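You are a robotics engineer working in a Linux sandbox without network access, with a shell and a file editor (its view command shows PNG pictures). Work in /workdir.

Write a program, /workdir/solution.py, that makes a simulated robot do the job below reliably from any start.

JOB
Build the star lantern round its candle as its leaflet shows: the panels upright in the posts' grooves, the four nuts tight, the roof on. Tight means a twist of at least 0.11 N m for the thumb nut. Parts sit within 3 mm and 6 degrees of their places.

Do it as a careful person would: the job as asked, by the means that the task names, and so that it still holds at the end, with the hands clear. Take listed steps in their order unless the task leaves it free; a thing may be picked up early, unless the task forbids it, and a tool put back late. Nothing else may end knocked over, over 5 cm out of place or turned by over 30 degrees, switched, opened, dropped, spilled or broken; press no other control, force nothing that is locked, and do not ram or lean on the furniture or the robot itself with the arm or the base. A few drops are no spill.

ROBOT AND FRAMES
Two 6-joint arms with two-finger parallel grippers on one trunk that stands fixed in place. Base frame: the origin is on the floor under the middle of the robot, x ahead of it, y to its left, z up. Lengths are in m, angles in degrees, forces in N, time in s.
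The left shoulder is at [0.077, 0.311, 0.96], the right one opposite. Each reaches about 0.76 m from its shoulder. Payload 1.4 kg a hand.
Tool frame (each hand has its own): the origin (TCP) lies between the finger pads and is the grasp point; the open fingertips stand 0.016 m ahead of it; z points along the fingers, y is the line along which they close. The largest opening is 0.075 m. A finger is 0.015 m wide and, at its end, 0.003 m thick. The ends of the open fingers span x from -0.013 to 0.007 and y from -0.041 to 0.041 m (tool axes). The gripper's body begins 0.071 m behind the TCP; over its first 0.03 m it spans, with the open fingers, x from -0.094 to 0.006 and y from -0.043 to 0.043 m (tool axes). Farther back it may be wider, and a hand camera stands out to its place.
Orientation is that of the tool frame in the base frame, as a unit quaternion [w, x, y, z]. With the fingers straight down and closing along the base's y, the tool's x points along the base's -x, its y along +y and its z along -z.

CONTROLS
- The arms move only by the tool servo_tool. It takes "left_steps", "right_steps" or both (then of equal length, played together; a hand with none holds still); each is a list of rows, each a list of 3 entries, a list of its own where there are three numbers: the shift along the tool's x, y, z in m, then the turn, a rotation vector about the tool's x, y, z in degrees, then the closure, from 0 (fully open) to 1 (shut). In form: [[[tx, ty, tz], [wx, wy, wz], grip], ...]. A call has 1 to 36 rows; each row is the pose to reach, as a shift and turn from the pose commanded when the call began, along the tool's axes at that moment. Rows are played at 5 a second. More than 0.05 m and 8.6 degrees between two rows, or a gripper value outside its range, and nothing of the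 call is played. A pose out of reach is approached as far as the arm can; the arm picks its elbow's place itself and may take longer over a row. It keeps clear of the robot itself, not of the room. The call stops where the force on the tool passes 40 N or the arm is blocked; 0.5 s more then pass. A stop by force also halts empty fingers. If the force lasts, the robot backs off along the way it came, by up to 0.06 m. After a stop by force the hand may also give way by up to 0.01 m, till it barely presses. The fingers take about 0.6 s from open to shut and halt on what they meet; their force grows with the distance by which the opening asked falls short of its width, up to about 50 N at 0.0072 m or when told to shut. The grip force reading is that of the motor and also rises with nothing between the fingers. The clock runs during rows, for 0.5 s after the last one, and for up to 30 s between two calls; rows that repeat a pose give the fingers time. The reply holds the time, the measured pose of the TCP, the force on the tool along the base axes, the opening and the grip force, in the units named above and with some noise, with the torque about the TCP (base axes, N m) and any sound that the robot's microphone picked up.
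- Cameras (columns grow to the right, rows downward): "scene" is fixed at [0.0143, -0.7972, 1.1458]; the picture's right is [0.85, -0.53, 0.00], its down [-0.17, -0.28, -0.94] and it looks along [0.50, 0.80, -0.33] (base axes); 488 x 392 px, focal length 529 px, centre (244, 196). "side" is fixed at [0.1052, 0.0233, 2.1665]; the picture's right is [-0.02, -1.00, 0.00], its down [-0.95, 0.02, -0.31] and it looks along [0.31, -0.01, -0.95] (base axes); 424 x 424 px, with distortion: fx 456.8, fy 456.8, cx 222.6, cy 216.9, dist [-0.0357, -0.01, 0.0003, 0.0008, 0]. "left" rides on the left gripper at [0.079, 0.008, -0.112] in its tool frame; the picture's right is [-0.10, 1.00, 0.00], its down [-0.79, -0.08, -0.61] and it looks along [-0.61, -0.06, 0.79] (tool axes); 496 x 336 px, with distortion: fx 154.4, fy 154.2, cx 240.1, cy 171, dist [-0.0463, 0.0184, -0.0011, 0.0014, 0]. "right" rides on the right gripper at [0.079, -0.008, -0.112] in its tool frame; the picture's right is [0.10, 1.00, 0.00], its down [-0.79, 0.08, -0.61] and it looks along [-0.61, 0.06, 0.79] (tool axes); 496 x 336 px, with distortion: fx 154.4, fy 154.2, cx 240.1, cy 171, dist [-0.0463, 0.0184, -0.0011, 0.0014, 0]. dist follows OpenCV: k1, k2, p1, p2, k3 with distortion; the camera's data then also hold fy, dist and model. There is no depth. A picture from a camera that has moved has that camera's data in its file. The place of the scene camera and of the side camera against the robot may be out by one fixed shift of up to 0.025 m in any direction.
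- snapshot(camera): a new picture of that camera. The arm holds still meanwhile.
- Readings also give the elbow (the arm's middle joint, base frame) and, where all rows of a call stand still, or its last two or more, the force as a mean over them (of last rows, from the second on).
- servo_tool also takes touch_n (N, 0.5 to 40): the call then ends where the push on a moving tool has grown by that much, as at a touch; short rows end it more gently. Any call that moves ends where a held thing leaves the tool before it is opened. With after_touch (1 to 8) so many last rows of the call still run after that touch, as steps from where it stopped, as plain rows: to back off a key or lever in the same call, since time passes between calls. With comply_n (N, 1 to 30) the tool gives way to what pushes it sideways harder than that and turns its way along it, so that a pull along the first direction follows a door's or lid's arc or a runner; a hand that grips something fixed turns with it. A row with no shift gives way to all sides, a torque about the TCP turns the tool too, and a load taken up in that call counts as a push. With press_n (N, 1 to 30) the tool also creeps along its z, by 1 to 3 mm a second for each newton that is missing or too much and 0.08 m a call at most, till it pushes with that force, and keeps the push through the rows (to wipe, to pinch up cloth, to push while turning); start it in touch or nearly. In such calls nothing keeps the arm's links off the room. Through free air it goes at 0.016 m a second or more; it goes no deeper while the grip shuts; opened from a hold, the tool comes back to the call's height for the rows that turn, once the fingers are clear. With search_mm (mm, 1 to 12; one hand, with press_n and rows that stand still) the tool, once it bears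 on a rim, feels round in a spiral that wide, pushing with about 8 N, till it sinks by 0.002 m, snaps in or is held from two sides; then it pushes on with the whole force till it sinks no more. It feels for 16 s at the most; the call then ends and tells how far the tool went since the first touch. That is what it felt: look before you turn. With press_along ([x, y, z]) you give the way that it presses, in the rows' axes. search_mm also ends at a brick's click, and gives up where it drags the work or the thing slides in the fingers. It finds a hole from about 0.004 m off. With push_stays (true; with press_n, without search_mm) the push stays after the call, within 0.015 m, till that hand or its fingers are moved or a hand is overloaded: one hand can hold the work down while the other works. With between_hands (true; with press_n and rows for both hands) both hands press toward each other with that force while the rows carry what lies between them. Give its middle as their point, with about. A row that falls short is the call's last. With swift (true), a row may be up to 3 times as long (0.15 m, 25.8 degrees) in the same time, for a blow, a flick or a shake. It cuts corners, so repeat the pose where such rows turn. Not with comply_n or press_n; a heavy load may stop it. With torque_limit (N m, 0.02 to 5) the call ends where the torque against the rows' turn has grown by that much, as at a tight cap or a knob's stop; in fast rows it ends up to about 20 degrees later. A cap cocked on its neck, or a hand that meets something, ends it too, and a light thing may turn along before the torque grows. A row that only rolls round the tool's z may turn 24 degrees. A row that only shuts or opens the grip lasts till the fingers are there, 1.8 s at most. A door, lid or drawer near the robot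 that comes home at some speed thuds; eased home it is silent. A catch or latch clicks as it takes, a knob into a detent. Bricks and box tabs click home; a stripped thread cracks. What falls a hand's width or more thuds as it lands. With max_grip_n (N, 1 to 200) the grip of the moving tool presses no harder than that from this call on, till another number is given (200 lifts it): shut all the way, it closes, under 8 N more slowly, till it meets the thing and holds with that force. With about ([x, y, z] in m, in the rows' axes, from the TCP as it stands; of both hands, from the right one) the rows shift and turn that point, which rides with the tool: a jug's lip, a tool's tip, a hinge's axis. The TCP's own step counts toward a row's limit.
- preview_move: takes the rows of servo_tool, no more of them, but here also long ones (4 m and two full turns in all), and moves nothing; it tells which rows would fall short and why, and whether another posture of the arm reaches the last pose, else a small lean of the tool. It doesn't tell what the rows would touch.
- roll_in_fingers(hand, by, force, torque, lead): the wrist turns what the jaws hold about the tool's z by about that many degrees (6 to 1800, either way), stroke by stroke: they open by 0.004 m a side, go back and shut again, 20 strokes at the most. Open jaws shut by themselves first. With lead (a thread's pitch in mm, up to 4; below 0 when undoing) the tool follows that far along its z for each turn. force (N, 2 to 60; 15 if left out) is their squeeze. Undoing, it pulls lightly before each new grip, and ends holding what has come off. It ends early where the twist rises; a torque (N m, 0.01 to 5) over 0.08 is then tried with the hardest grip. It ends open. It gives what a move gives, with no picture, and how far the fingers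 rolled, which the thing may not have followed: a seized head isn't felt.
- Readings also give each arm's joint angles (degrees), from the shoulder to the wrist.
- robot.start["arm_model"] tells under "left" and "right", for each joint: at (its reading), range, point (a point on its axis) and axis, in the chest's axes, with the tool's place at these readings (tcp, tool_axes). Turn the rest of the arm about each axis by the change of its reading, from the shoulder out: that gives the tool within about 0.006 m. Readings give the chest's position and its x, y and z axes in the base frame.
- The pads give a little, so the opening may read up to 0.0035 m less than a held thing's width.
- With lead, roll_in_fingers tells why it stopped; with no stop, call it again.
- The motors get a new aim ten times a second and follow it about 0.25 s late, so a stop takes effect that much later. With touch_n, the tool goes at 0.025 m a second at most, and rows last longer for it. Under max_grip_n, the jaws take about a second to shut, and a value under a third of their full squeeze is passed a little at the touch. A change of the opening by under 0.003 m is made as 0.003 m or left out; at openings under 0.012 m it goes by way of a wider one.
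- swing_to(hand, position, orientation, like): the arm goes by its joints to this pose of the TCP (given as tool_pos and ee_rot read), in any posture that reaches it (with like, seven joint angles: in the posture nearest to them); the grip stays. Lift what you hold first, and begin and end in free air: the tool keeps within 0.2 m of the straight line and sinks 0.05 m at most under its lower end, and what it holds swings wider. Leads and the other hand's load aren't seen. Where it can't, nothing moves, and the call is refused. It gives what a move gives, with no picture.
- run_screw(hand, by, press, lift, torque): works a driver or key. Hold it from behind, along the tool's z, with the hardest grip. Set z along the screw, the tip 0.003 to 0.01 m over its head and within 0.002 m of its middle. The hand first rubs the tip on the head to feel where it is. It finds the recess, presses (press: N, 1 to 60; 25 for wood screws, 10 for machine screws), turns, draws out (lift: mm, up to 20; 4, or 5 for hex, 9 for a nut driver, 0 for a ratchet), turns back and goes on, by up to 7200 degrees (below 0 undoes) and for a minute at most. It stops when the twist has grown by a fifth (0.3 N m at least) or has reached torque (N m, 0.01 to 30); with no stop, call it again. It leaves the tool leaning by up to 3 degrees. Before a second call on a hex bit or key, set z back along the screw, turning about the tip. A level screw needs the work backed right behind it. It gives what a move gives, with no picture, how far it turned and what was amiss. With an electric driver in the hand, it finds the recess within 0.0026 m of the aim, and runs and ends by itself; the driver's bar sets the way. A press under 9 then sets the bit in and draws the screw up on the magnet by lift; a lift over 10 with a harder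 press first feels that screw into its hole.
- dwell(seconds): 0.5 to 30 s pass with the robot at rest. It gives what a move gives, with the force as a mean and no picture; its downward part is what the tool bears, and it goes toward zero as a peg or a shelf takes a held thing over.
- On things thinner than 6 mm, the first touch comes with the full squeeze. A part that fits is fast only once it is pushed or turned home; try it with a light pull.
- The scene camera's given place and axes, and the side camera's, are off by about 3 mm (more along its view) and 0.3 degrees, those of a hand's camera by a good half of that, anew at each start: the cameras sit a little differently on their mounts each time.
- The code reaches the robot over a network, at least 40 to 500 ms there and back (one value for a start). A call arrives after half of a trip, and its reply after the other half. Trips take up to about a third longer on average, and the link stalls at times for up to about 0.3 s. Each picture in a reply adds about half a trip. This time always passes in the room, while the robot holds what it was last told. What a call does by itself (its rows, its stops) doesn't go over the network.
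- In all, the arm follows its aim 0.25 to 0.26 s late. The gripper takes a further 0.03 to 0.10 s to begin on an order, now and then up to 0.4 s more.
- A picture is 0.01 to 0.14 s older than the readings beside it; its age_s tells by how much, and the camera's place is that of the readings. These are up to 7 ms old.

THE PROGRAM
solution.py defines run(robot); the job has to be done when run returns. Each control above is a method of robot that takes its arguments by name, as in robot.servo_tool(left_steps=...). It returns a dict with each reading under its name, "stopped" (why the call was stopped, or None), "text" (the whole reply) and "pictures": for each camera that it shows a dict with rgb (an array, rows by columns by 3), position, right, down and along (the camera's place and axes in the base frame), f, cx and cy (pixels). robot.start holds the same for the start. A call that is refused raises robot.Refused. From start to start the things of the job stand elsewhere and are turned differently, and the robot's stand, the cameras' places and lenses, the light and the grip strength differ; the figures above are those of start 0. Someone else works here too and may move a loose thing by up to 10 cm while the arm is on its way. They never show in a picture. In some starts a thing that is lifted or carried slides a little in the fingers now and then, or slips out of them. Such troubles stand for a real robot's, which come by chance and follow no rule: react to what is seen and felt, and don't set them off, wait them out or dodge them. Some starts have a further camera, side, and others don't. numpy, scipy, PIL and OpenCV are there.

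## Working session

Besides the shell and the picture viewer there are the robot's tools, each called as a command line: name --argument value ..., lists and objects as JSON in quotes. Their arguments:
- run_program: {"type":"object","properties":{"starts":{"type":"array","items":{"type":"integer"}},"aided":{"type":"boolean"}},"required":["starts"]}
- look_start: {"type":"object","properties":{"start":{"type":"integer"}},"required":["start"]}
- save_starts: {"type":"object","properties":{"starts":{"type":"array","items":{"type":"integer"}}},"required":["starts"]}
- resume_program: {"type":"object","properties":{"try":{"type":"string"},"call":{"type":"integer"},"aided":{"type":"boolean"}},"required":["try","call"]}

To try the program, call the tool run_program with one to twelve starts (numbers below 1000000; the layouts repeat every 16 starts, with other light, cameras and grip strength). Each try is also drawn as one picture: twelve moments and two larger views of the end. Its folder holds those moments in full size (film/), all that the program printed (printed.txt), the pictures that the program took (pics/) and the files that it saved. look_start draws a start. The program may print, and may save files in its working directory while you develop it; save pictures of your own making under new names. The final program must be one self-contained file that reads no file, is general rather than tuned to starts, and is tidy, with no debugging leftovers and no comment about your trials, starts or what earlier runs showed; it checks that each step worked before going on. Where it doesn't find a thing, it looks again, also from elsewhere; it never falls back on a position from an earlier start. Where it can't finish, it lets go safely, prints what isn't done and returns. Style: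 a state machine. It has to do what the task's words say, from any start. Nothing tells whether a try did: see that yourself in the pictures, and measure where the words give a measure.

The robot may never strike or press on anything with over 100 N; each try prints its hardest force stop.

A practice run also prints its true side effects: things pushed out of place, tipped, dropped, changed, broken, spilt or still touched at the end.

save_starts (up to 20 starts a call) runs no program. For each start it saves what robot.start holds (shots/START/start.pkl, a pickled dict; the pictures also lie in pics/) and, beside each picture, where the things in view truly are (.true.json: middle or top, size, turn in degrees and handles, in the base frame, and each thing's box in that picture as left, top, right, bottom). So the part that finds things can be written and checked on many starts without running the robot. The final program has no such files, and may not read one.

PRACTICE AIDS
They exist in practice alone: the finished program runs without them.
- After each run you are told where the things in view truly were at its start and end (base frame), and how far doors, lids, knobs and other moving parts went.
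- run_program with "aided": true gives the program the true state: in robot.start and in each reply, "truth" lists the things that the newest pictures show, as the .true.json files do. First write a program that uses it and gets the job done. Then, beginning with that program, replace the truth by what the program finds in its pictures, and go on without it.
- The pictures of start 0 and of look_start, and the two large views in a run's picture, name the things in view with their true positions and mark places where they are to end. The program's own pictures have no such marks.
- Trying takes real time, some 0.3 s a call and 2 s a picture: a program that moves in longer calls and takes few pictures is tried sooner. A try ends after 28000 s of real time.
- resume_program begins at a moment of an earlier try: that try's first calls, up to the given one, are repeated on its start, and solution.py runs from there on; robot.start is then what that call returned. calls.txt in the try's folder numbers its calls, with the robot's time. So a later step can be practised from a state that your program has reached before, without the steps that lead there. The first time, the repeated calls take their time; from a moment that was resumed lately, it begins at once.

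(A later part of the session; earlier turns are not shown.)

```bash
cd /workdir && ls && ls src exp tools && wc src/*
```

```text
__pycache__
exp
mk.sh
o.png
pics
resume.txt
runs
shots
solution.py
src
src_014
start0
tools
view
exp:
ba0.pkl
base0.py
dev.py
e1.py
e2.py
e3.py
e4.py
e5.py
e6.py
err0.pkl
pk.py
r1.py
r2.py
tap.py

src:
a_geo.py
b_shapes.py
c_arm.py
d_view.py
e_world.py
f_find.py
g_space.py
h_plan.py
i_rig.py
j_job.py

tools:
b1.py
ba0.py
c0.py
c1.py
c2.py
c3.py
d1.py
d2.py
d3.py
dry.py
ed.py
f1.py
f2.py
fake.py
fdev.py
g1.py
g2.py
g3.py
g4.py
jr.py
jumps.py
k1.py
k2.py
kin0.py
ld.py
lib.py
m1.py
mont.py
nl.py
p1.py
seg.sh
sh.py
t1.py
t2.py
t3.py
t4.py
t5.py
t6.py
tr.py
tr2.py
v0.py
z1.py
zm.py
   103    351   2365 src/a_geo.py
   285   1720  12335 src/b_shapes.py
   149    927   6904 src/c_arm.py
   299   2299  16561 src/d_view.py
   240   1291  10971 src/e_world.py
   171   1255   9506 src/f_find.py
   139   1041   7718 src/g_space.py
   309   2240  16749 src/h_plan.py
   135    859   6654 src/i_rig.py
   618   3534  30610 src/j_job.py
  2448  15517 120373 total
```

```bash
cd /workdir && cat src/a_*.py src/b_*.py
```

```text
"""Builds the star lantern: cup, candle, posts, panels, top frame, nuts, roof.

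The hand cameras fit edge models of the parts to their pictures. A Kalman filter
turns these fits into the parts' poses and into the error of each arm. Every part
is planned as a grasp that is reachable and free at both its ends, steered to its
seat by sight, and checked there. A state machine orders the steps and repeats
those that fail.
"""
import collections
import contextlib
import functools
import itertools

import cv2
import numpy as np
from scipy.spatial import ConvexHull
from scipy.spatial.transform import Rotation

MM = 1e-3
DEG = np.pi / 180
HANDS = ("left", "right")
UP = np.array([0.0, 0.0, 1.0])


# ---------------------------------------------------------------- poses

def rot_x(a):
    c, s = np.cos(a), np.sin(a)
    return np.array([[1, 0, 0], [0, c, -s], [0, s, c]])


def rot_y(a):
    c, s = np.cos(a), np.sin(a)
    return np.array([[c, 0, s], [0, 1, 0], [-s, 0, c]])


def rot_z(a):
    c, s = np.cos(a), np.sin(a)
    return np.array([[c, -s, 0], [s, c, 0], [0, 0, 1]])


def rot_exp(w):
    return cv2.Rodrigues(np.asarray(w, float))[0]


def rot_log(R):
    return Rotation.from_matrix(R).as_rotvec()


def pose(p=(0, 0, 0), R=None):
    T = np.eye(4)
    T[:3, 3] = p
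    if R is not None:
        T[:3, :3] = R
    return T


def inv(T):
    return pose(-T[:3, :3].T @ T[:3, 3], T[:3, :3].T)


def apply(T, points):
    return np.asarray(points) @ T[:3, :3].T + T[:3, 3]


def shifted(T, d):
    return pose(T[:3, 3] + d, T[:3, :3])


def nudged(T, d):
    """T shifted by d[:3] and turned about its own origin by d[3:], in its parent's axes."""
    return pose(T[:3, 3] + d[:3], rot_exp(d[3:]) @ T[:3, :3])


def offset(A, B):
    """The nudge that takes pose A to pose B."""
    return np.r_[B[:3, 3] - A[:3, 3], rot_log(B[:3, :3] @ A[:3, :3].T)]


def unit(v):
    v = np.asarray(v, float)
    return v / np.maximum(np.linalg.norm(v, axis=-1, keepdims=True), 1e-12)


def norm(v):
    return float(np.linalg.norm(v))


def skew(v):
    return np.array([[0, -v[2], v[1]], [v[2], 0, -v[0]], [-v[1], v[0], 0]])


def wrap(a, period=2 * np.pi):
    return (a + period / 2) % period - period / 2


def yaw_of(T):
    return float(np.arctan2(T[1, 0] - T[0, 1], T[0, 0] + T[1, 1]))


def tilt_of(T):
    return float(np.arccos(np.clip(T[2, 2], -1, 1)))



# ---------------------------------------------------------------- shapes

TEAL, BROWN, BRASS, WOOD, BLUE, WAX, RED, TABLE, GREY = range(9)


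def rect(a, b, x=0.0, y=0.0):
    return [(x - a, y - b), (x + a, y - b), (x + a, y + b), (x - a, y + b)]


def circle(r, x=0.0, y=0.0, n=16):
    return [(x + r * np.cos(t), y + r * np.sin(t)) for t in np.arange(n) * 2 * np.pi / n]


def corners(low, high):
    return np.array(list(itertools.product(*zip(low, high))), float)


class Shape:
    """Edges for the cameras, and convex solids for sight lines and clearances. Built in mm."""

    def __init__(self):
        self.edges, self.hulls = [], []

    def edge(self, a, b, one_face, other_face, tone, smooth=False):
        self.edges.append(np.r_[a, b, unit(one_face), unit(other_face), tone, smooth])

    def solid(self, points, tone=GREY):
        self.hulls.append((np.array(points, float) * MM, tone))

    def prism(self, outline, low, high, tone, solid=True):
        faces = self.rim(outline, high, tone, 1)
        for i, (a, b) in enumerate(zip(outline, outline[1:] + outline[:1])):
            self.edge([*a, low], [*b, low], -UP, faces[i], tone)
            self.edge([*a, low], [*a, high], faces[i - 1], faces[i], tone)
        if solid:
            self.solid([(*a, z) for a in outline for z in (low, high)], tone)

    def rim(self, outline, z, tone, outward=-1, face=UP):
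        """Where walls meet a level face: the walls of a hole, or with outward=1 of a block."""
        faces = []
        for a, b in zip(outline, outline[1:] + outline[:1]):
            faces.append(outward * unit([b[1] - a[1], a[0] - b[0], 0]))
            self.edge([*a, z], [*b, z], face, faces[-1], tone)
        return faces

    def lathe(self, profile, tone, at=(0, 0), n=20, solid=True):
        """A turned solid, or with n=4 a square one; profile lists radius, height, is-sharp."""
        turn = (np.arange(n + 1) + 0.5) * 2 * np.pi / n
        scale = np.sqrt(2) if n == 4 else 2 / (1 + np.cos(np.pi / n))
        rings = [np.c_[at[0] + r * scale * np.cos(turn), at[1] + r * scale * np.sin(turn),
                       np.full(n + 1, z)] for r, z, _ in profile]
        middle, below = turn[:-1] + np.pi / n, None
        for j, ((r0, z0, sharp), (r1, z1, _)) in enumerate(zip(profile, profile[1:])):
            faces = np.c_[(z1 - z0) * np.cos(middle), (z1 - z0) * np.sin(middle), np.full(n, r0 - r1)]
            for i in range(n):
                if z1 != z0:
                    self.edge(rings[j][i], rings[j + 1][i], faces[i - 1], faces[i], tone, n != 4)
                if j:
                    self.edge(rings[j][i], rings[j][i + 1], below[i], faces[i], tone, not sharp)
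            below = faces
        if solid:
            self.solid(np.vstack([ring[:-1:1 if n == 4 else 2] for ring in rings]), tone)

    def include(self, other, T):
        R = T[:3, :3]
        self.edges += list(np.c_[apply(T, other.a) / MM, apply(T, other.b) / MM, other.one_face @ R.T,
                                 other.other_face @ R.T, other.tone, other.smooth])
        self.hulls += [(apply(T, points), tone) for points, tone in other.hulls]

    def close(self, spacing=4.0, patches=300):
        """Derives the face planes, the points along the solids' edges and those on their faces."""
        table = np.array(self.edges).reshape(-1, 14)
        self.a, self.b = table[:, :3] * MM, table[:, 3:6] * MM
        self.one_face, self.other_face = table[:, 6:9], table[:, 9:12]
        self.tone, self.smooth = table[:, 12].astype(int), table[:, 13] > 0
        planes, wire, skin = [], [], []
        rng = np.random.default_rng(0)
        hulls = [ConvexHull(points) for points, _ in self.hulls]
        patch = sum(hull.area for hull in hulls) / patches
        for hull, (points, tone) in zip(hulls, self.hulls):
            planes.append(np.unique(hull.equations.round(6), axis=0))
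            for i, (triangle, beside) in enumerate(zip(hull.simplices, hull.neighbors)):
                a, b, c = points[triangle]
                for (p, q), j in zip(((b, c), (a, c), (a, b)), beside):
                    if j > i and hull.equations[i, :3] @ hull.equations[j, :3] < 0.9999:
                        wire.append(np.linspace(p, q, int(norm(q - p) / (spacing * MM)) + 2))
                count = int(norm(np.cross(b - a, c - a)) / 2 / patch + rng.random())
                for mix in rng.dirichlet((1, 1, 1), count):
                    skin.append(np.r_[mix @ points[triangle], hull.equations[i, :3], tone])
        self.planes = np.vstack(planes)
        self.firsts = np.cumsum([0] + [len(p) for p in planes[:-1]])
        wire = np.vstack(wire)
        self.wire = wire[np.unique((wire / (spacing * MM / 2)).round(), axis=0, return_index=True)[1]]
        self.tips = np.vstack([hull.points[hull.vertices] for hull in hulls])
        self.skin, self.patch = np.array(skin), patch
        self.low, self.high = self.tips.min(0), self.tips.max(0)
        self.centre = (self.low + self.high) / 2
        self.radius = np.linalg.norm(self.tips - self.centre, axis=1).max()
        return self

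    def distance(self, points):
        """For each point a lower bound of its distance to the solids; negative inside."""
        heights = points @ self.planes[:, :3].T + self.planes[:, 3]
        return np.maximum.reduceat(heights, self.firsts, axis=1).min(1)

    def blocks(self, eye, points, grow):
        """Which of the sight lines from eye to the points pass through a solid grown by grow."""
        at_eye = self.planes[:, :3] @ eye + self.planes[:, 3] - grow
        rise = (points - eye) @ self.planes[:, :3].T
        rise[np.abs(rise) < 1e-12] = 1e-12
        t = -at_eye / rise
        enter = np.maximum.reduceat(np.where(rise < 0, t, 0), self.firsts, axis=1)
        leave = np.minimum.reduceat(np.where(rise > 0, t, 1), self.firsts, axis=1)
        return (np.maximum(enter, 0) < np.minimum(leave, 1)).any(1)


def gap_between(one, A, other, B, enough):
    """The clearance between two posed shapes; any value from enough on stands for more."""
    if norm(apply(A, one.centre) - apply(B, other.centre)) - one.radius - other.radius > enough:
        return enough
    least, T = enough, inv(A) @ B
    for shape, points in ((one, apply(T, other.wire)), (other, apply(inv(T), one.wire))):
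        near = points[((points > shape.low - enough) & (points < shape.high + enough)).all(1)]
        if len(near):
            least = min(least, shape.distance(near).min())
    return least


# The kit, in mm. Each part's origin is the middle of its foot.
TABLE_Z, MAT_Z = 0.740, 0.749
MAT_HALF = (180, 380)
ROD, ROD_TOP, PLATE = 42, 116, 18
SOCKET_FLOOR, RECESS_FLOOR, CUP_FLOOR = 14, 14, 2
POST_HEIGHT, FRAME_HEIGHT = 85, 8
RACK_SLOTS = tuple((-20 + 42 * k, 300) for k in range(4))
FRAME_STAND = (70, -290)


def mat_shape():
    s = Shape()
    s.prism(rect(*MAT_HALF), -9, 0, TEAL)
    return s.close(40)


def stands_shape():
    """The panels' rack and the frame's rails, which are fixed to the mat."""
    s = Shape()
    s.solid(corners((-43, 253, 0), (128, 347, 17)), TEAL)
    for y in (-320, -260):
        s.solid(corners((0, y - 4, 0), (140, y + 4, 9)), TEAL)
    return s.close(8)


def room_shape():
    """The leaflet behind the mat and the wall at its left, in the mat's frame."""
    s = Shape()
    s.solid([(x, y, z) for y in (-330, 330) for x, z in ((185, -9), (340, 265), (450, -9))])
    s.solid(corners((-700, 630, -9), (450, 700, 700)))
    return s.close(60)


def base_shape():
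    s = Shape()
    s.prism(rect(60, 60), 0, PLATE - 0.6, BROWN)
    s.rim(circle(21, n=24), PLATE - 0.4, BROWN)
    for x, y in rect(ROD, ROD):
        s.rim(rect(10.65, 10.65, x, y), PLATE - 0.4, BROWN)
        s.lathe([(2, PLATE + 2, 0), (2, ROD_TOP - 1.5, 0), (1, ROD_TOP, 0), (0, ROD_TOP, 0)],
                BRASS, (x, y), 12)
    return s.close(3)


def post_shape():
    """The grooves face +x and +y."""
    s, top = Shape(), POST_HEIGHT
    s.prism(rect(9.9, 9.9), 0, top, WOOD)
    for z, face in ((top, UP), (0, -UP)):
        s.rim(circle(2.75, n=12), z, WOOD, face=face)
    for R in (np.eye(3), rot_z(np.pi / 2)):
        for y in (-2.5, 2.5):
            s.edge(R @ [9.9, y, 0], R @ [9.9, y, top], R[:, 0], R[:, 0], WOOD)
            for z, face in ((top, UP), (0, -UP)):
                s.edge(R @ [9.9, y, z], R @ [5.3, y, z], face, face, WOOD)
        for z, face in ((top, UP), (0, -UP)):
            s.edge(R @ [5.3, -2.5, z], R @ [5.3, 2.5, z], face, face, WOOD)
    return s.close()


def panel_shape():
    s = Shape()
    s.prism(rect(36, 2), 0, 80, BLUE)
    star = [((9.7 if i % 2 else 25) * np.sin(i * np.pi / 5), 40.5 + (9.7 if i % 2 else 25) * np.cos(i * np.pi / 5))
            for i in range(11)]
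    for y in (-2, 2):
        for (x0, z0), (x1, z1) in zip(star, star[1:]):
            s.edge([x0, y, z0], [x1, y, z1], [0, y, 0], [0, y, 0], BLUE)
    return s.close()


def frame_shape():
    s, top = Shape(), FRAME_HEIGHT
    s.prism(rect(60, 60), 0, top, BROWN, solid=False)
    for z, face in ((top, UP), (0, -UP)):
        s.rim(rect(24.3, 24.3), z, BROWN, face=face)
        for x, y in rect(ROD, ROD):
            s.rim(circle(3.1, x, y, 12), z, BROWN, face=face)
    for k in range(4):
        s.solid(corners((24.3, -60, 0), (60, 24.3, top)) @ rot_z(k * np.pi / 2).round(), BROWN)
    return s.close(5)


def nut_shape():
    s = Shape()
    s.lathe([(0, 0, 1), (8.3, 0, 1), (8.3, 10.6, 0), (7.05, 13.6, 0), (4.15, 15.5, 0), (0, 16, 0)], BRASS)
    s.rim(circle(2.3, n=10), 0, BRASS, face=-UP)
    return s.close()


def cup_shape():
    s = Shape()
    s.lathe([(0, 0, 1), (19.8, 0, 1), (19.8, 16, 1), (18, 16, 1), (18, CUP_FLOOR, 1), (0, CUP_FLOOR, 0)],
            BRASS, n=24, solid=False)
    s.solid([(x, y, z) for x, y in circle(19.8, n=12) for z in (0, CUP_FLOOR)], BRASS)
    for k in range(12):
        s.solid([rot_z(turn * np.pi / 6) @ [r, 0, z] for turn in (k, k + 1) for r in (18.4, 19.9) for z in (0, 16)], BRASS)
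    return s.close()


def candle_shape():
    s = Shape()
    s.lathe([(0, 0, 0), (15.9, 0, 0), (17, 1.1, 0), (17, 38.9, 0), (15.9, 40, 0), (0, 40, 0)], WAX, n=24)
    s.solid([(x, y, z) for x, y in circle(2.5, n=6) for z in (40, 50)], WAX)
    return s.close()


def roof_shape():
    s = Shape()
    s.lathe([(0, 7, 1), (31, 7, 1), (31, 9.6, 1), (7, 29, 1), (0, 29, 0)], RED, n=4)
    s.lathe([(0, 32.5, 0), (8, 32.5, 1), (8, 41.5, 1), (5, 44, 1), (0, 44, 0)], BRASS, n=16)
    s.solid(corners((-23, -23, 0), (23, 23, 7)), RED)
    return s.close()


# A finger's sections along the tool's z: z, least x, inner and outer face beyond the opening.
FINGER = ((16, -5, 0, 2), (6, -13, 0, 3), (-10, -25, 0.5, 5.5), (-28, -42, 1.5, 12.5),
          (-41, -57, 2, 18), (-50, -85, 3, 22), (-54, -94, 3, 24), (-71, -94, 3.5, 24))


@functools.lru_cache(maxsize=None)
def gripper_shape(opening):
    """A gripper with its camera, at an opening in whole mm, in the tool's frame."""
    s = Shape()
    for side in (-1, 1):
        for first, last in ((0, 2), (2, 4), (4, 7)):
            s.solid([(x, side * (opening / 2 + y), z) for z, least, inner, outer in FINGER[first:last + 1]
                     for x in (least, 6.5) for y in (inner, outer)])
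    s.solid(corners((-94, -opening / 2 - 4, -72), (6, opening / 2 + 4, -62)))
    s.solid(corners((-94, -43, -93), (4, 43, -72)))
    s.solid([(x, y, z) for x, y in circle(31, -44, 0, 8) + [(-96, -16), (-96, 16)] for z in (-190, -93)])
    return s.close(5)


def camera_shape():
    s = Shape()
    s.solid(corners((-15, -15, -128), (75, 15, -116)))
    s.solid([(87 + x, y, z - 122) for x, z in circle(16, n=4) for y in (-22, 22)])
    return s.close(6)


def block_shape(low, high, spacing=15):
    s = Shape()
    s.solid(corners(low, high))
    return s.close(spacing)


SHAPES = {"mat": mat_shape(), "base": base_shape(), "cup": cup_shape(), "candle": candle_shape(),
          "post": post_shape(), "panel": panel_shape(), "frame": frame_shape(), "nut": nut_shape(),
          "roof": roof_shape()}
STANDS, ROOM, CAMERA = stands_shape(), room_shape(), camera_shape()
TABLE_TOP = block_shape((-215, -700, -100), (450, 700, -9), 200)
PLATFORM = block_shape((-100, -445, 795), (163, 445, 860))
WRIST = block_shape((-65, -40, -35), (40, 40, 105))
FOREARM = block_shape((-95, -38, -30), (-20, 38, 250))
```

```bash
cd /workdir && cat src/c_*.py src/d_*.py
```

```text
# ---------------------------------------------------------------- arms

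UPPER_ARM, FOREARM_SPAN, WRIST_SPAN = 0.264, np.array([-0.06, 0.0, 0.245]), 0.074
TCP = np.array([0.044, 0.0, 0.1664])
LIMITS = np.array([[-140, 140], [-80, 115], [24, 168], [-85.5, 85.5], [-84, 84], [-115, 115]]) * DEG
JOINT_AXES = (2, 1, 1, 1, 0, 2)

# An arm's errors: joint offsets, sag per N m, the shoulder's place, two link lengths,
# the camera's mount, and the play that the last motion has left in the joints.
OFFSETS, SAG, SHOULDER, LINKS, MOUNT, PLAY = (
    slice(0, 6), slice(6, 10), slice(10, 16), slice(16, 18), slice(18, 24), slice(24, 30))
PLAY_SPREAD = np.array([0.16, 0.06, 0.06, 0.09, 0.1, 0.1]) * DEG
USUAL_ERRORS = np.r_[np.zeros(6), 0.05, 0, 0.4, 1.25, np.zeros(4), -0.7, np.zeros(15)] * DEG
ERROR_SPREAD = np.r_[np.array([1.6, 0.9, 0.9, 2.5, 2.5, 3.5, 0.04, 0.08, 0.2, 0.2]) * DEG, [6 * MM] * 3,
                     [0.7 * DEG] * 3, [0.9 * MM] * 2, [2 * MM] * 3, [0.25 * DEG] * 3, PLAY_SPREAD]


def link_frames(shoulder, q, stretch=(0.0, 0.0)):
    """The frames of the six joints and of the tool. The joints: swing, shoulder, elbow, pitch, side, roll."""
    spans = ((0, 0, 0), (0.02, 0, 0), (0, 0, UPPER_ARM + stretch[0]), FOREARM_SPAN + stretch[1] * UP,
             (0, 0, WRIST_SPAN), (0, 0, 0))
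    frames, T = [], shoulder
    for span, axis, angle in zip(spans, JOINT_AXES, q):
        T = T @ pose(span, (rot_x, rot_y, rot_z)[axis](angle))
        frames.append(T)
    return frames + [T @ pose(TCP)]


def joint_angles(shoulder, T, stretch=(0.0, 0.0)):
    """The joint angles for one tool pose or a stack of them; NaN out of reach."""
    T = inv(shoulder) @ T
    R = T[..., :3, :3]
    wrist = T[..., :3, 3] - R @ TCP
    swing = np.arctan2(wrist[..., 1], wrist[..., 0])
    c, s = np.cos(swing)[..., None], np.sin(swing)[..., None]
    ahead, across = c * R[..., 0, :] + s * R[..., 1, :], c * R[..., 1, :] - s * R[..., 0, :]
    pitch = np.arctan2(ahead[..., 2], R[..., 2, 2]) % (2 * np.pi)
    u = np.hypot(wrist[..., 0], wrist[..., 1]) - 0.02 - WRIST_SPAN * np.sin(pitch)
    v = wrist[..., 2] - WRIST_SPAN * np.cos(pitch)
    span = FOREARM_SPAN + stretch[1] * UP
    upper, fore, crook = UPPER_ARM + stretch[0], norm(span), np.arctan2(-span[0], span[2])
    bend = (u * u + v * v - upper ** 2 - fore ** 2) / (2 * upper * fore)
    bend = np.arccos(np.where(np.abs(bend) <= 1, bend, np.nan))
    lean = np.arctan2(u, v) - np.arctan2(fore * np.sin(bend), upper + fore * np.cos(bend))
    return np.stack([swing, lean, bend + crook, pitch - lean - bend - crook,
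                     -np.arcsin(np.clip(across[..., 2], -1, 1)), np.arctan2(across[..., 0], across[..., 1])], -1)


def gravity_torques(q):
    """What the arm's weight puts on the shoulder, elbow, pitch and side joints, in N m."""
    a1, a2, a3, side = q[..., 1], q[..., 1] + q[..., 2], q[..., 1:4].sum(-1), q[..., 4]
    pitch = (0.98 + 0.53 * np.cos(side)) * np.sin(a3)
    elbow = pitch + 17.7 * (0.245 * np.sin(a2) - 0.06 * np.cos(a2))
    return np.stack([elbow + 7.4 * np.sin(a1), elbow, pitch, 0.53 * np.cos(a3) * np.sin(side)], -1)


def twists(T):
    """The matrix that turns a nudge of pose T into a twist about the world's origin."""
    J = np.eye(6)
    J[:3, 3:] = skew(T[:3, 3])
    return J


def spun(R):
    return np.kron(np.eye(2), R)


def read_pose(reply, hand):
    w, x, y, z = reply[hand + "_ee_rot"]
    return pose(reply[hand + "_tool_pos"], Rotation.from_quat([x, y, z, w]).as_matrix())


def camera_pose(picture):
    U, _, V = np.linalg.svd(np.c_[picture["right"], picture["down"], picture["along"]])
    return pose(picture["position"], U @ V)


class Arm:
    """What is known of one arm: its readings, and the errors between them and its true pose."""

    def __init__(self, name, start, first):
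        self.name, self.side = name, 1 if name == "left" else -1
        self.shoulder = pose((0.06, 0.3 * self.side, 0.96))
        self.states = slice(first, first + len(ERROR_SPREAD))
        self.errors = USUAL_ERRORS.copy()
        self.aim = read_pose(start, name)
        self.mount = inv(self.aim) @ camera_pose(start["pictures"][name])
        self.closure, self.width, self.droop, self.adrift = 0.0, 0.0, np.zeros(6), True
        self.read(start)

    def read(self, reply):
        self.q = joint_angles(self.shoulder, read_pose(reply, self.name))
        self.opening, self.joints = reply[self.name + "_finger_gap"], reply[self.name + "_joint angles"]

    @property
    def holds(self):
        """Whether the fingers still stand on what they took."""
        return self.width > 0 and self.opening > max(0.4 * self.width, self.width - 5 * MM)

    def bends(self, q):
        more = np.zeros(np.shape(q))
        more[..., 1:5] = gravity_torques(q) * self.errors[SAG]
        return self.errors[OFFSETS] + more

    def frames(self, q=None):
        """The true frames at the readings q, or as the arm stands."""
        q, play = (self.q, self.errors[PLAY]) if q is None else (q, 0)
        return link_frames(nudged(self.shoulder, self.errors[SHOULDER]), q + self.bends(q) + play,
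                           self.errors[LINKS])

    def tool(self, q=None):
        return self.frames(q)[-1]

    def eye(self):
        """The camera's true pose in the tool's frame."""
        return nudged(self.mount, self.errors[MOUNT])

    def solve(self, T):
        """The readings at which the tool truly stands at T; NaN where it cannot."""
        q = joint_angles(nudged(self.shoulder, self.errors[SHOULDER]), T, self.errors[LINKS])
        q = q - self.bends(q)
        return np.where(((q > LIMITS[:, 0]) & (q < LIMITS[:, 1])).all(-1, keepdims=True), q, np.nan)

    def slopes(self, camera=False):
        """The twist of the tool, or of its camera, for a change of each error."""
        frames = self.frames()
        J = np.zeros((6, len(ERROR_SPREAD)))
        for i, (T, axis) in enumerate(zip(frames, JOINT_AXES)):
            J[:, i] = np.r_[np.cross(T[:3, 3], T[:3, axis]), T[:3, axis]]
        J[:, SAG] = J[:, 1:5] * gravity_torques(self.q)
        J[:, SHOULDER] = twists(frames[0])
        J[:3, LINKS] = np.c_[frames[1][:3, 2], frames[2][:3, 2]]
        J[:, PLAY] = J[:, OFFSETS]
        if camera:
            J[:, MOUNT] = twists(frames[-1] @ self.eye()) @ spun(frames[-1][:3, :3])
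        return J

    def bodies(self, q=None, opening=None):
        """The posed shapes of the hand, its camera, the wrist and the forearm."""
        frames = self.frames(q)
        hand = gripper_shape(round((self.opening if opening is None else opening) / MM))
        return [(hand, frames[6]), (CAMERA, frames[6]), (WRIST, frames[3]), (FOREARM, frames[2])]


def tool_pose(place, heading, tilt, roll=0.0):
    """Fingers down, leaning by tilt towards heading, then rolled about their own axis."""
    return pose(place, rot_z(heading) @ rot_y(np.pi - tilt) @ rot_z(roll))


# ---------------------------------------------------------------- pictures

# Colours are log(red / green), log(blue / green) and log(green), less those of the mat.
# Per tone: the first two, their change with the third, their spreads and correlation,
# then the third and its spread.
TONES = np.array([
    [0.000, 0.000, -0.025, 0.017, 0.035, 0.030, -0.3, -0.05, 0.30],
    [0.550, -0.326, 0.039, -0.065, 0.060, 0.075, -0.7, -0.68, 0.30],
    [0.358, -0.650, -0.091, 0.450, 0.110, 0.210, -0.7, -0.35, 0.42],
    [0.336, -0.264, -0.045, 0.073, 0.035, 0.040, -0.6, 0.00, 0.32],
    [-0.181, 0.600, -0.059, 0.037, 0.080, 0.130, -0.5, -0.93, 0.32],
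    [0.250, -0.165, 0.001, 0.070, 0.028, 0.030, -0.6, 0.31, 0.30],
    [0.880, 0.020, -0.177, 0.049, 0.150, 0.050, -0.2, -0.75, 0.35],
    [0.338, -0.226, -0.048, 0.060, 0.022, 0.028, -0.4, 0.29, 0.26],
    [0.186, 0.059, -0.044, 0.033, 0.045, 0.045, -0.2, -0.90, 0.55]], np.float32)


def balanced_colours(rgb):
    """Takes the camera's colour cast out. The mat is the least red of the bright things that are not blue."""
    logs = np.log(cv2.GaussianBlur(rgb.astype(np.float32), (0, 0), 0.6) + 6)
    colours = np.dstack([logs[..., 0] - logs[..., 1], logs[..., 2] - logs[..., 1], logs[..., 1]])
    some, mat = colours[::3, ::3].reshape(-1, 3), np.array([-0.175, -0.08, 4.75], np.float32)
    some = some[(some[:, 2] > 3.7) & (np.abs(some[:, 1] - mat[1]) < 0.25)]
    if len(some) > 400:
        mat = np.median(some[np.argsort(some[:, 0])[:400]], axis=0)
    for window in ((0.06, 0.06, 0.9), (0.04, 0.04, 0.6), (0.03, 0.03, 0.45)):
        near = some[(np.abs(some - mat) < window).all(1)]
        if len(near) > 30:
            mat = np.median(near, axis=0)
    return colours - mat


def tone_chances(rgb):
    """For each tone a map of the chance that a pixel shows it, from 0 to 255."""
    red, blue, light = np.moveaxis(balanced_colours(rgb), 2, 0).copy()
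    odds = []
    for u, v, du, dv, su, sv, r, level, sl in TONES:
        a, b = (red - u - du * light) / su, (blue - v - dv * light) / sv
        off = (a * a - 2 * r * a * b + b * b) / (1 - r * r) + ((light - level) / sl) ** 2
        odds.append((1 + off / 12) ** -7.5 / (su * sv * sl * np.sqrt(1 - r * r)))
    chances = np.array(odds) / (sum(odds) + 1)
    chances[WOOD] += 0.6 * chances[TABLE] + 0.4 * chances[WAX]
    return np.round(np.minimum(chances, 1) * 255).astype(np.uint8)


class View:
    """One picture, with its camera's pose T and the posed shapes of the robot that may hide things."""

    def __init__(self, picture, arm=None, stance=()):
        self.arm, self.stance = arm, stance
        self.rgb = np.ascontiguousarray(picture["rgb"])
        self.size = np.array(self.rgb.shape[1::-1])
        self.focal = np.array([picture["f"], picture.get("fy", picture["f"])])
        self.centre = np.array([picture["cx"], picture["cy"]]) - 0.5
        self.dist = np.array(picture.get("dist", np.zeros(5)), float)
        self.image, self.chances = self.rgb.astype(np.float32), tone_chances(self.rgb)
        self.T = self.reading = camera_pose(picture)
        self.screens = []

    @property
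    def eye(self):
        return self.T[:3, 3]

    def chance(self, tone, uv):
        return pixels(self.chances[tone], uv) / np.float32(255)

    def project(self, points):
        """The points' pixels, and which of them lie within the picture."""
        P = (points - self.eye) @ self.T[:3, :3]
        z = np.maximum(P[..., 2], 1e-3)
        x, y = np.clip(P[..., 0] / z, -3, 3), np.clip(P[..., 1] / z, -3, 3)
        k1, k2, p1, p2, k3 = self.dist
        r2 = x * x + y * y
        near = np.minimum(r2, 4)
        radial = 1 + near * (k1 + near * (k2 + near * k3))
        uv = np.stack([x * radial + 2 * p1 * x * y + p2 * (r2 + 2 * x * x),
                       y * radial + p1 * (r2 + 2 * y * y) + 2 * p2 * x * y], -1) * self.focal + self.centre
        return uv, (P[..., 2] > 0.02) & (r2 < 3.5) & ((uv > 2) & (uv < self.size - 3)).all(-1)

    def open_part(self, screens, level, step=2):
        """A map of where the camera sees down to the given level past all screens."""
        u, v = np.meshgrid(*(np.arange(0, n, step) + (step - 1) / 2 for n in self.size))
        K = np.array([[self.focal[0], 0, self.centre[0]], [0, self.focal[1], self.centre[1]], [0, 0, 1]])
        rays = cv2.undistortPoints(np.c_[u.ravel(), v.ravel()][:, None], K, self.dist)[:, 0]
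        rays = np.c_[rays, np.ones(len(rays))] @ self.T[:3, :3].T
        points = self.eye + rays * ((self.eye[2] - level) / np.maximum(-rays[:, 2:], 0.2))
        free = in_sight(self.eye, points, screens).reshape(u.shape).astype(np.float32)
        return cv2.resize(free, None, fx=step, fy=step)[:self.size[1], :self.size[0]]


def pixels(image, uv):
    uv = uv.astype(np.float32)
    flat = uv.reshape(len(uv), -1, 2)
    values = cv2.remap(image, flat[..., 0], flat[..., 1], cv2.INTER_LINEAR, borderMode=cv2.BORDER_REPLICATE)
    return values.reshape(uv.shape[:-1] + image.shape[2:])


def in_sight(eye, points, screens):
    """Which points are not hidden from eye. A screen is a shape, its pose and a margin."""
    free = np.ones(len(points), bool)
    rays = points - eye
    lengths = np.linalg.norm(rays, axis=1)
    for shape, T, grow in screens:
        centre, radius = apply(T, shape.centre) - eye, shape.radius + 2 * abs(grow)
        along = rays @ centre / lengths
        near = free & (centre @ centre - along ** 2 < radius ** 2) & (along > -radius) & (along - radius < lengths)
        if near.any():
            back = inv(T)
            free[near] = ~shape.blocks(apply(back, eye), apply(back, points[near]), grow)
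    return free


class Outline:
    """Points on the visible edges of a posed shape, and where the picture shows these edges."""

    def __init__(self, view, shape, T, screens, reach):
        eye = apply(inv(T), view.eye)
        rays = eye - (shape.a + shape.b) / 2
        one, other = (rays * shape.one_face).sum(1) > 0, (rays * shape.other_face).sum(1) > 0
        rim = one != other
        shown = np.nonzero(np.where(shape.smooth | (reach > 4), rim, one | other))[0]
        run, rays = shape.b[shown] - shape.a[shown], rays[shown]
        length = np.linalg.norm(np.cross(run, rays), axis=1) / (rays * rays).sum(1) * view.focal[0]
        count = np.clip(np.round(length / 2.5 + 0.3), 0, 60).astype(int)
        edge = np.repeat(shown, count)
        part = (np.arange(len(edge)) - np.repeat(np.cumsum(count) - count, count) + 0.5) / np.repeat(count, count)
        points = apply(T, shape.a[edge] + part[:, None] * (shape.b[edge] - shape.a[edge]))
        uv, good = view.project(points)
        good[good] = in_sight(view.eye, points[good], screens + [(shape, T, -0.4 * MM)])
        edge, self.points, self.uv = edge[good], points[good], uv[good]
        self.rim, self.tone = rim[edge], shape.tone[edge]
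        if len(edge) < 4:
            self.points, self.rim, self.shift, self.strength = self.points[:0], self.rim[:0], np.zeros(0), np.zeros(0)
            return
        moves = (view.project(self.points[:, None] + 1e-5 * np.eye(3))[0] - self.uv[:, None]) / 1e-5
        self.along = unit(np.einsum("nk,nkd->nd", (shape.b[edge] - shape.a[edge]) @ T[:3, :3].T, moves))
        self.across = self.along[:, ::-1] * [-1, 1]
        slope = np.einsum("nkd,nd->nk", moves, self.across)
        outward = (shape.one_face[edge] + shape.other_face[edge]) @ T[:3, :3].T
        flip = np.where((slope * outward).sum(1) < 0, -1, 1)[:, None]
        self.across, slope = self.across * flip, slope * flip
        self.slopes = np.c_[slope, np.cross(self.points, slope)]
        self.shift, self.strength = (self.by_tone if reach > 4 else self.by_contrast)(view, reach)

    def __len__(self):
        return len(self.points)

    def profiles(self, view, steps):
        uv = self.uv[:, None] + steps[:, None] * self.across[:, None]
        chance = np.zeros(uv.shape[:2])
        for tone in np.unique(self.tone):
            chance[self.tone == tone] = view.chance(tone, uv[self.tone == tone])
        return uv, chance

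    def by_tone(self, view, reach):
        """Where the shape's tone ends, seen from inside."""
        width = int(np.clip(reach / 2, 3, 8))
        steps = np.arange(-int(reach) - width, int(reach) + width) + 0.5
        total = np.pad(np.cumsum(self.profiles(view, steps)[1], axis=1), ((0, 0), (1, 0)))
        drop = (2 * total[:, width:-width] - total[:, :-2 * width] - total[:, 2 * width:]) / width
        places = np.arange(-int(reach), int(reach) + 1)
        best = (drop * np.exp(-0.5 * (places / reach) ** 2)).argmax(1)
        return places[best].astype(float), np.clip(drop[np.arange(len(best)), best] * 1.5, 0, 1) ** 2

    def by_contrast(self, view, reach):
        """The likeliest step of colour across each edge, to a fraction of a pixel."""
        steps = np.arange(-np.ceil(reach) - 2, np.ceil(reach) + 2.1, 0.5)
        uv, chance = self.profiles(view, steps)
        colour = sum(pixels(view.image, uv + k * self.along[:, None]) for k in (-1, 0, 1)) / 3
        step = colour[:, 5:-1] - colour[:, 1:-5]
        step -= 0.6 * self.rim[:, None, None] * step.mean(2, keepdims=True)
        step = np.linalg.norm(step, axis=2)
        gate = np.where(self.rim[:, None], 0.15 + 0.85 * chance[:, :-8] * (1 - 0.6 * chance[:, 8:]), 0.5)
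        before, here, after, places = step[:, :-2], step[:, 1:-1], step[:, 2:], steps[4:-4]
        strength = ((here >= after) & (here > before)) * gate * here ** 2 / (here ** 2 + 12 ** 2)
        best = (strength * np.sqrt(here) * np.exp(-0.5 * (places / reach) ** 2)).argmax(1)
        at = np.arange(len(best)), best
        bend = np.minimum(before[at] - 2 * here[at] + after[at], -1e-6)
        return places[best] + np.clip(0.25 * (before[at] - after[at]) / bend, -0.5, 0.5), strength[at]

    def evidence(self, twist, tolerance):
        """Information matrix and vector about the shape's twist against the camera.

        Points that miss by more than tolerance pixels after the given twist count little,
        and the points of one outline are not independent: more of them add less and less,
        and the light may widen or shift it as a whole.
        """
        miss = self.shift - self.slopes @ twist
        weight = self.strength / (1 + (miss / tolerance) ** 2) ** 2
        weight = weight / (1 + weight.sum() / 50) / (0.6 * tolerance) ** 2
        columns = np.c_[self.slopes, self.shift, 0.35 * self.rim, 0.1 * self.across]
        A = columns.T @ (columns * weight[:, None])
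        A = A[:6, :7] - A[:6, 7:] @ np.linalg.solve(A[7:, 7:] + np.eye(3), A[7:, :7])
        return A[:, :6], A[:, 6]

    def support(self):
        """For each point how well the picture bears it out, from 0 to 1."""
        return self.strength * np.exp(-0.5 * (self.shift / 0.6) ** 2)


def spread(shift, turn, height=None, lean=None):
    """Standard deviations of a nudge from mm and degrees; height and lean default to shift and turn."""
    height, lean = shift if height is None else height, turn if lean is None else lean
    return np.r_[np.array([shift, shift, height]) * MM, np.array([lean, lean, turn]) * DEG]


# How a part may be pushed about where it lies, and how far its edges are sought, in pixels.
PUSH, REACHES = spread(5, 6, 0.1, 0.1), (14, 9, 6, 3.5, 2, 1.5)


def refine(views, shape, T, screens, deviations, reaches, axes=np.eye(3)):
    """Draws a shape's pose to the edges in the views. The deviations of its middle are along the axes."""
    for reach in reaches:
        middle = pose(apply(T, shape.centre), axes)
        J = twists(middle) @ spun(axes) * deviations
        outlines = [o for o in (Outline(view, shape, T, view.screens + screens, reach) for view in views) if len(o)]
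        step = np.zeros(6)
        for ease in (2.5, 1.0) if outlines else ():
            A, b = map(sum, zip(*(o.evidence(J @ step, ease * (0.4 + 0.2 * reach)) for o in outlines)))
            step = np.linalg.solve(J.T @ A @ J + np.eye(6), J.T @ b)
        T = middle @ nudged(np.eye(4), step * deviations) @ inv(middle) @ T
    return T


def merit(views, shape, T, screens):
    """How well views bear a pose out: a sum to compare poses by, and the shares of its rim and its tone."""
    total = rim = borne = area = matched = 0.0
    for view in views:
        outline = Outline(view, shape, T, view.screens + screens, 1.5)
        support = outline.support()
        seen, share = tone_match(view, shape, T, view.screens + screens)
        total += (support - np.where(outline.rim, 0.3, 0.15)).sum() + seen * (share - 0.5) / 12
        rim, borne = rim + outline.rim.sum(), borne + support[outline.rim].sum()
        area, matched = area + seen, matched + seen * share
    return total, borne / (rim + 10), matched / (area + 30)


def visible_skin(view, shape, T, screens):
    """The points on a posed shape's faces that a view shows, with their tones and their areas in pixels."""
    points, normals = apply(T, shape.skin[:, :3]), shape.skin[:, 3:6] @ T[:3, :3].T
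    rays = view.eye - points
    area = (rays * normals).sum(1) / np.linalg.norm(rays, axis=1) ** 3 * shape.patch * view.focal[0] ** 2
    good = view.project(points)[1] & (area > 0)
    good[good] = in_sight(view.eye, points[good], screens + [(shape, T, -0.4 * MM)])
    return points[good], shape.skin[good, 6].astype(int), area[good]


def tone_match(view, shape, T, screens):
    """The visible area of a posed shape in pixels, and the share of it that has the shape's tones."""
    points, tones, area = visible_skin(view, shape, T, screens)
    uv = view.project(points)[0]
    matched = sum(area[tones == tone] @ view.chance(tone, uv[tones == tone]) for tone in np.unique(tones))
    return area.sum(), matched / max(area.sum(), 1e-9)


def hunt(views, shape, T, screens, half):
    """The best pose of a shape that has been pushed from T by up to half, and turned by up to 45 degrees."""
    steps = np.arange(-half, half + MM, 8 * MM)
    shifts, tried = np.array([(x, y, 0) for x in steps for y in steps]), []
    masks = [view.open_part(view.screens, T[2, 3] + 0.05) for view in views]
    for turn in range(-40, 41, 10):
        turned, score = T @ pose(R=rot_z(turn * DEG)), np.zeros(len(shifts))
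        for view, mask in zip(views, masks):
            points, tones, area = visible_skin(view, shape, turned, [])
            for tone in np.unique(tones):
                uv, good = view.project(points[tones == tone] + shifts[:, None])
                score += (good * pixels(mask, uv) * (view.chance(tone, uv) - 0.35)) @ area[tones == tone]
        tried.append((score.max(), shifted(turned, shifts[score.argmax()])))
    found = [refine(views, shape, start, screens, PUSH, REACHES) for _, start in sorted(tried, key=lambda entry: -entry[0])[:4]]
    return max(found, key=lambda T: merit(views, shape, T, screens)[0])


def groove_votes(view, T, screens):
    """For each side of a post, how strongly a view speaks for a groove in it: as a stripe, and as a notch in the top."""
    votes, light = np.zeros(4), np.log(view.image.sum(2) + 20)
    screens = view.screens + screens + [(SHAPES["post"], T, 0)]
    across, high = np.meshgrid(np.linspace(-6, 6, 17), np.linspace(6, 80, 20))
    for k in range(4):
        side = T @ pose(R=rot_z(k * np.pi / 2))
        points = apply(side, np.stack([np.full(high.shape, 10.2), across, high], -1) * MM)
        uv, good = view.project(points)
        uv = uv[(good & in_sight(view.eye, points.reshape(-1, 3), screens).reshape(high.shape)).all(1)]
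        if len(uv) >= 4:
            width = abs(unit(uv[-1, 8] - uv[0, 8])[::-1] * [1, -1] @ (uv[:, -1] - uv[:, 0]).mean(0))
            rows = pixels(light, uv)
            profile = np.median(rows - rows[:, [0, 1, -2, -1]].mean(1, keepdims=True), axis=0)
            dark, bright = sorted([profile[:2].mean(), profile[-2:].mean()])
            stripe = max(profile[3:-3].max() - bright, dark - profile[3:-3].min()) > 0.07
            votes[k] += (3 if stripe else -3) if width > 5.5 else 1.5 * stripe
        points = apply(side, np.array([(7.4, -6, 85.3), (7.4, 0, 85.3), (7.4, 6, 85.3), (2.4, 0, 85.3)]) * MM)
        uv, good = view.project(points)
        span = uv[2] - uv[0]
        size = min(0.42 * norm(span), abs(unit(span)[::-1] * [1, -1] @ (uv[3] - uv[1])))
        if size > 2 and good.all() and in_sight(view.eye, points, screens).all():
            one, notch, other = pixels(light, uv[:3])
            votes[k] += 2 if max(min(one, other) - notch, notch - max(one, other)) > 0.13 else -1
    return votes
```

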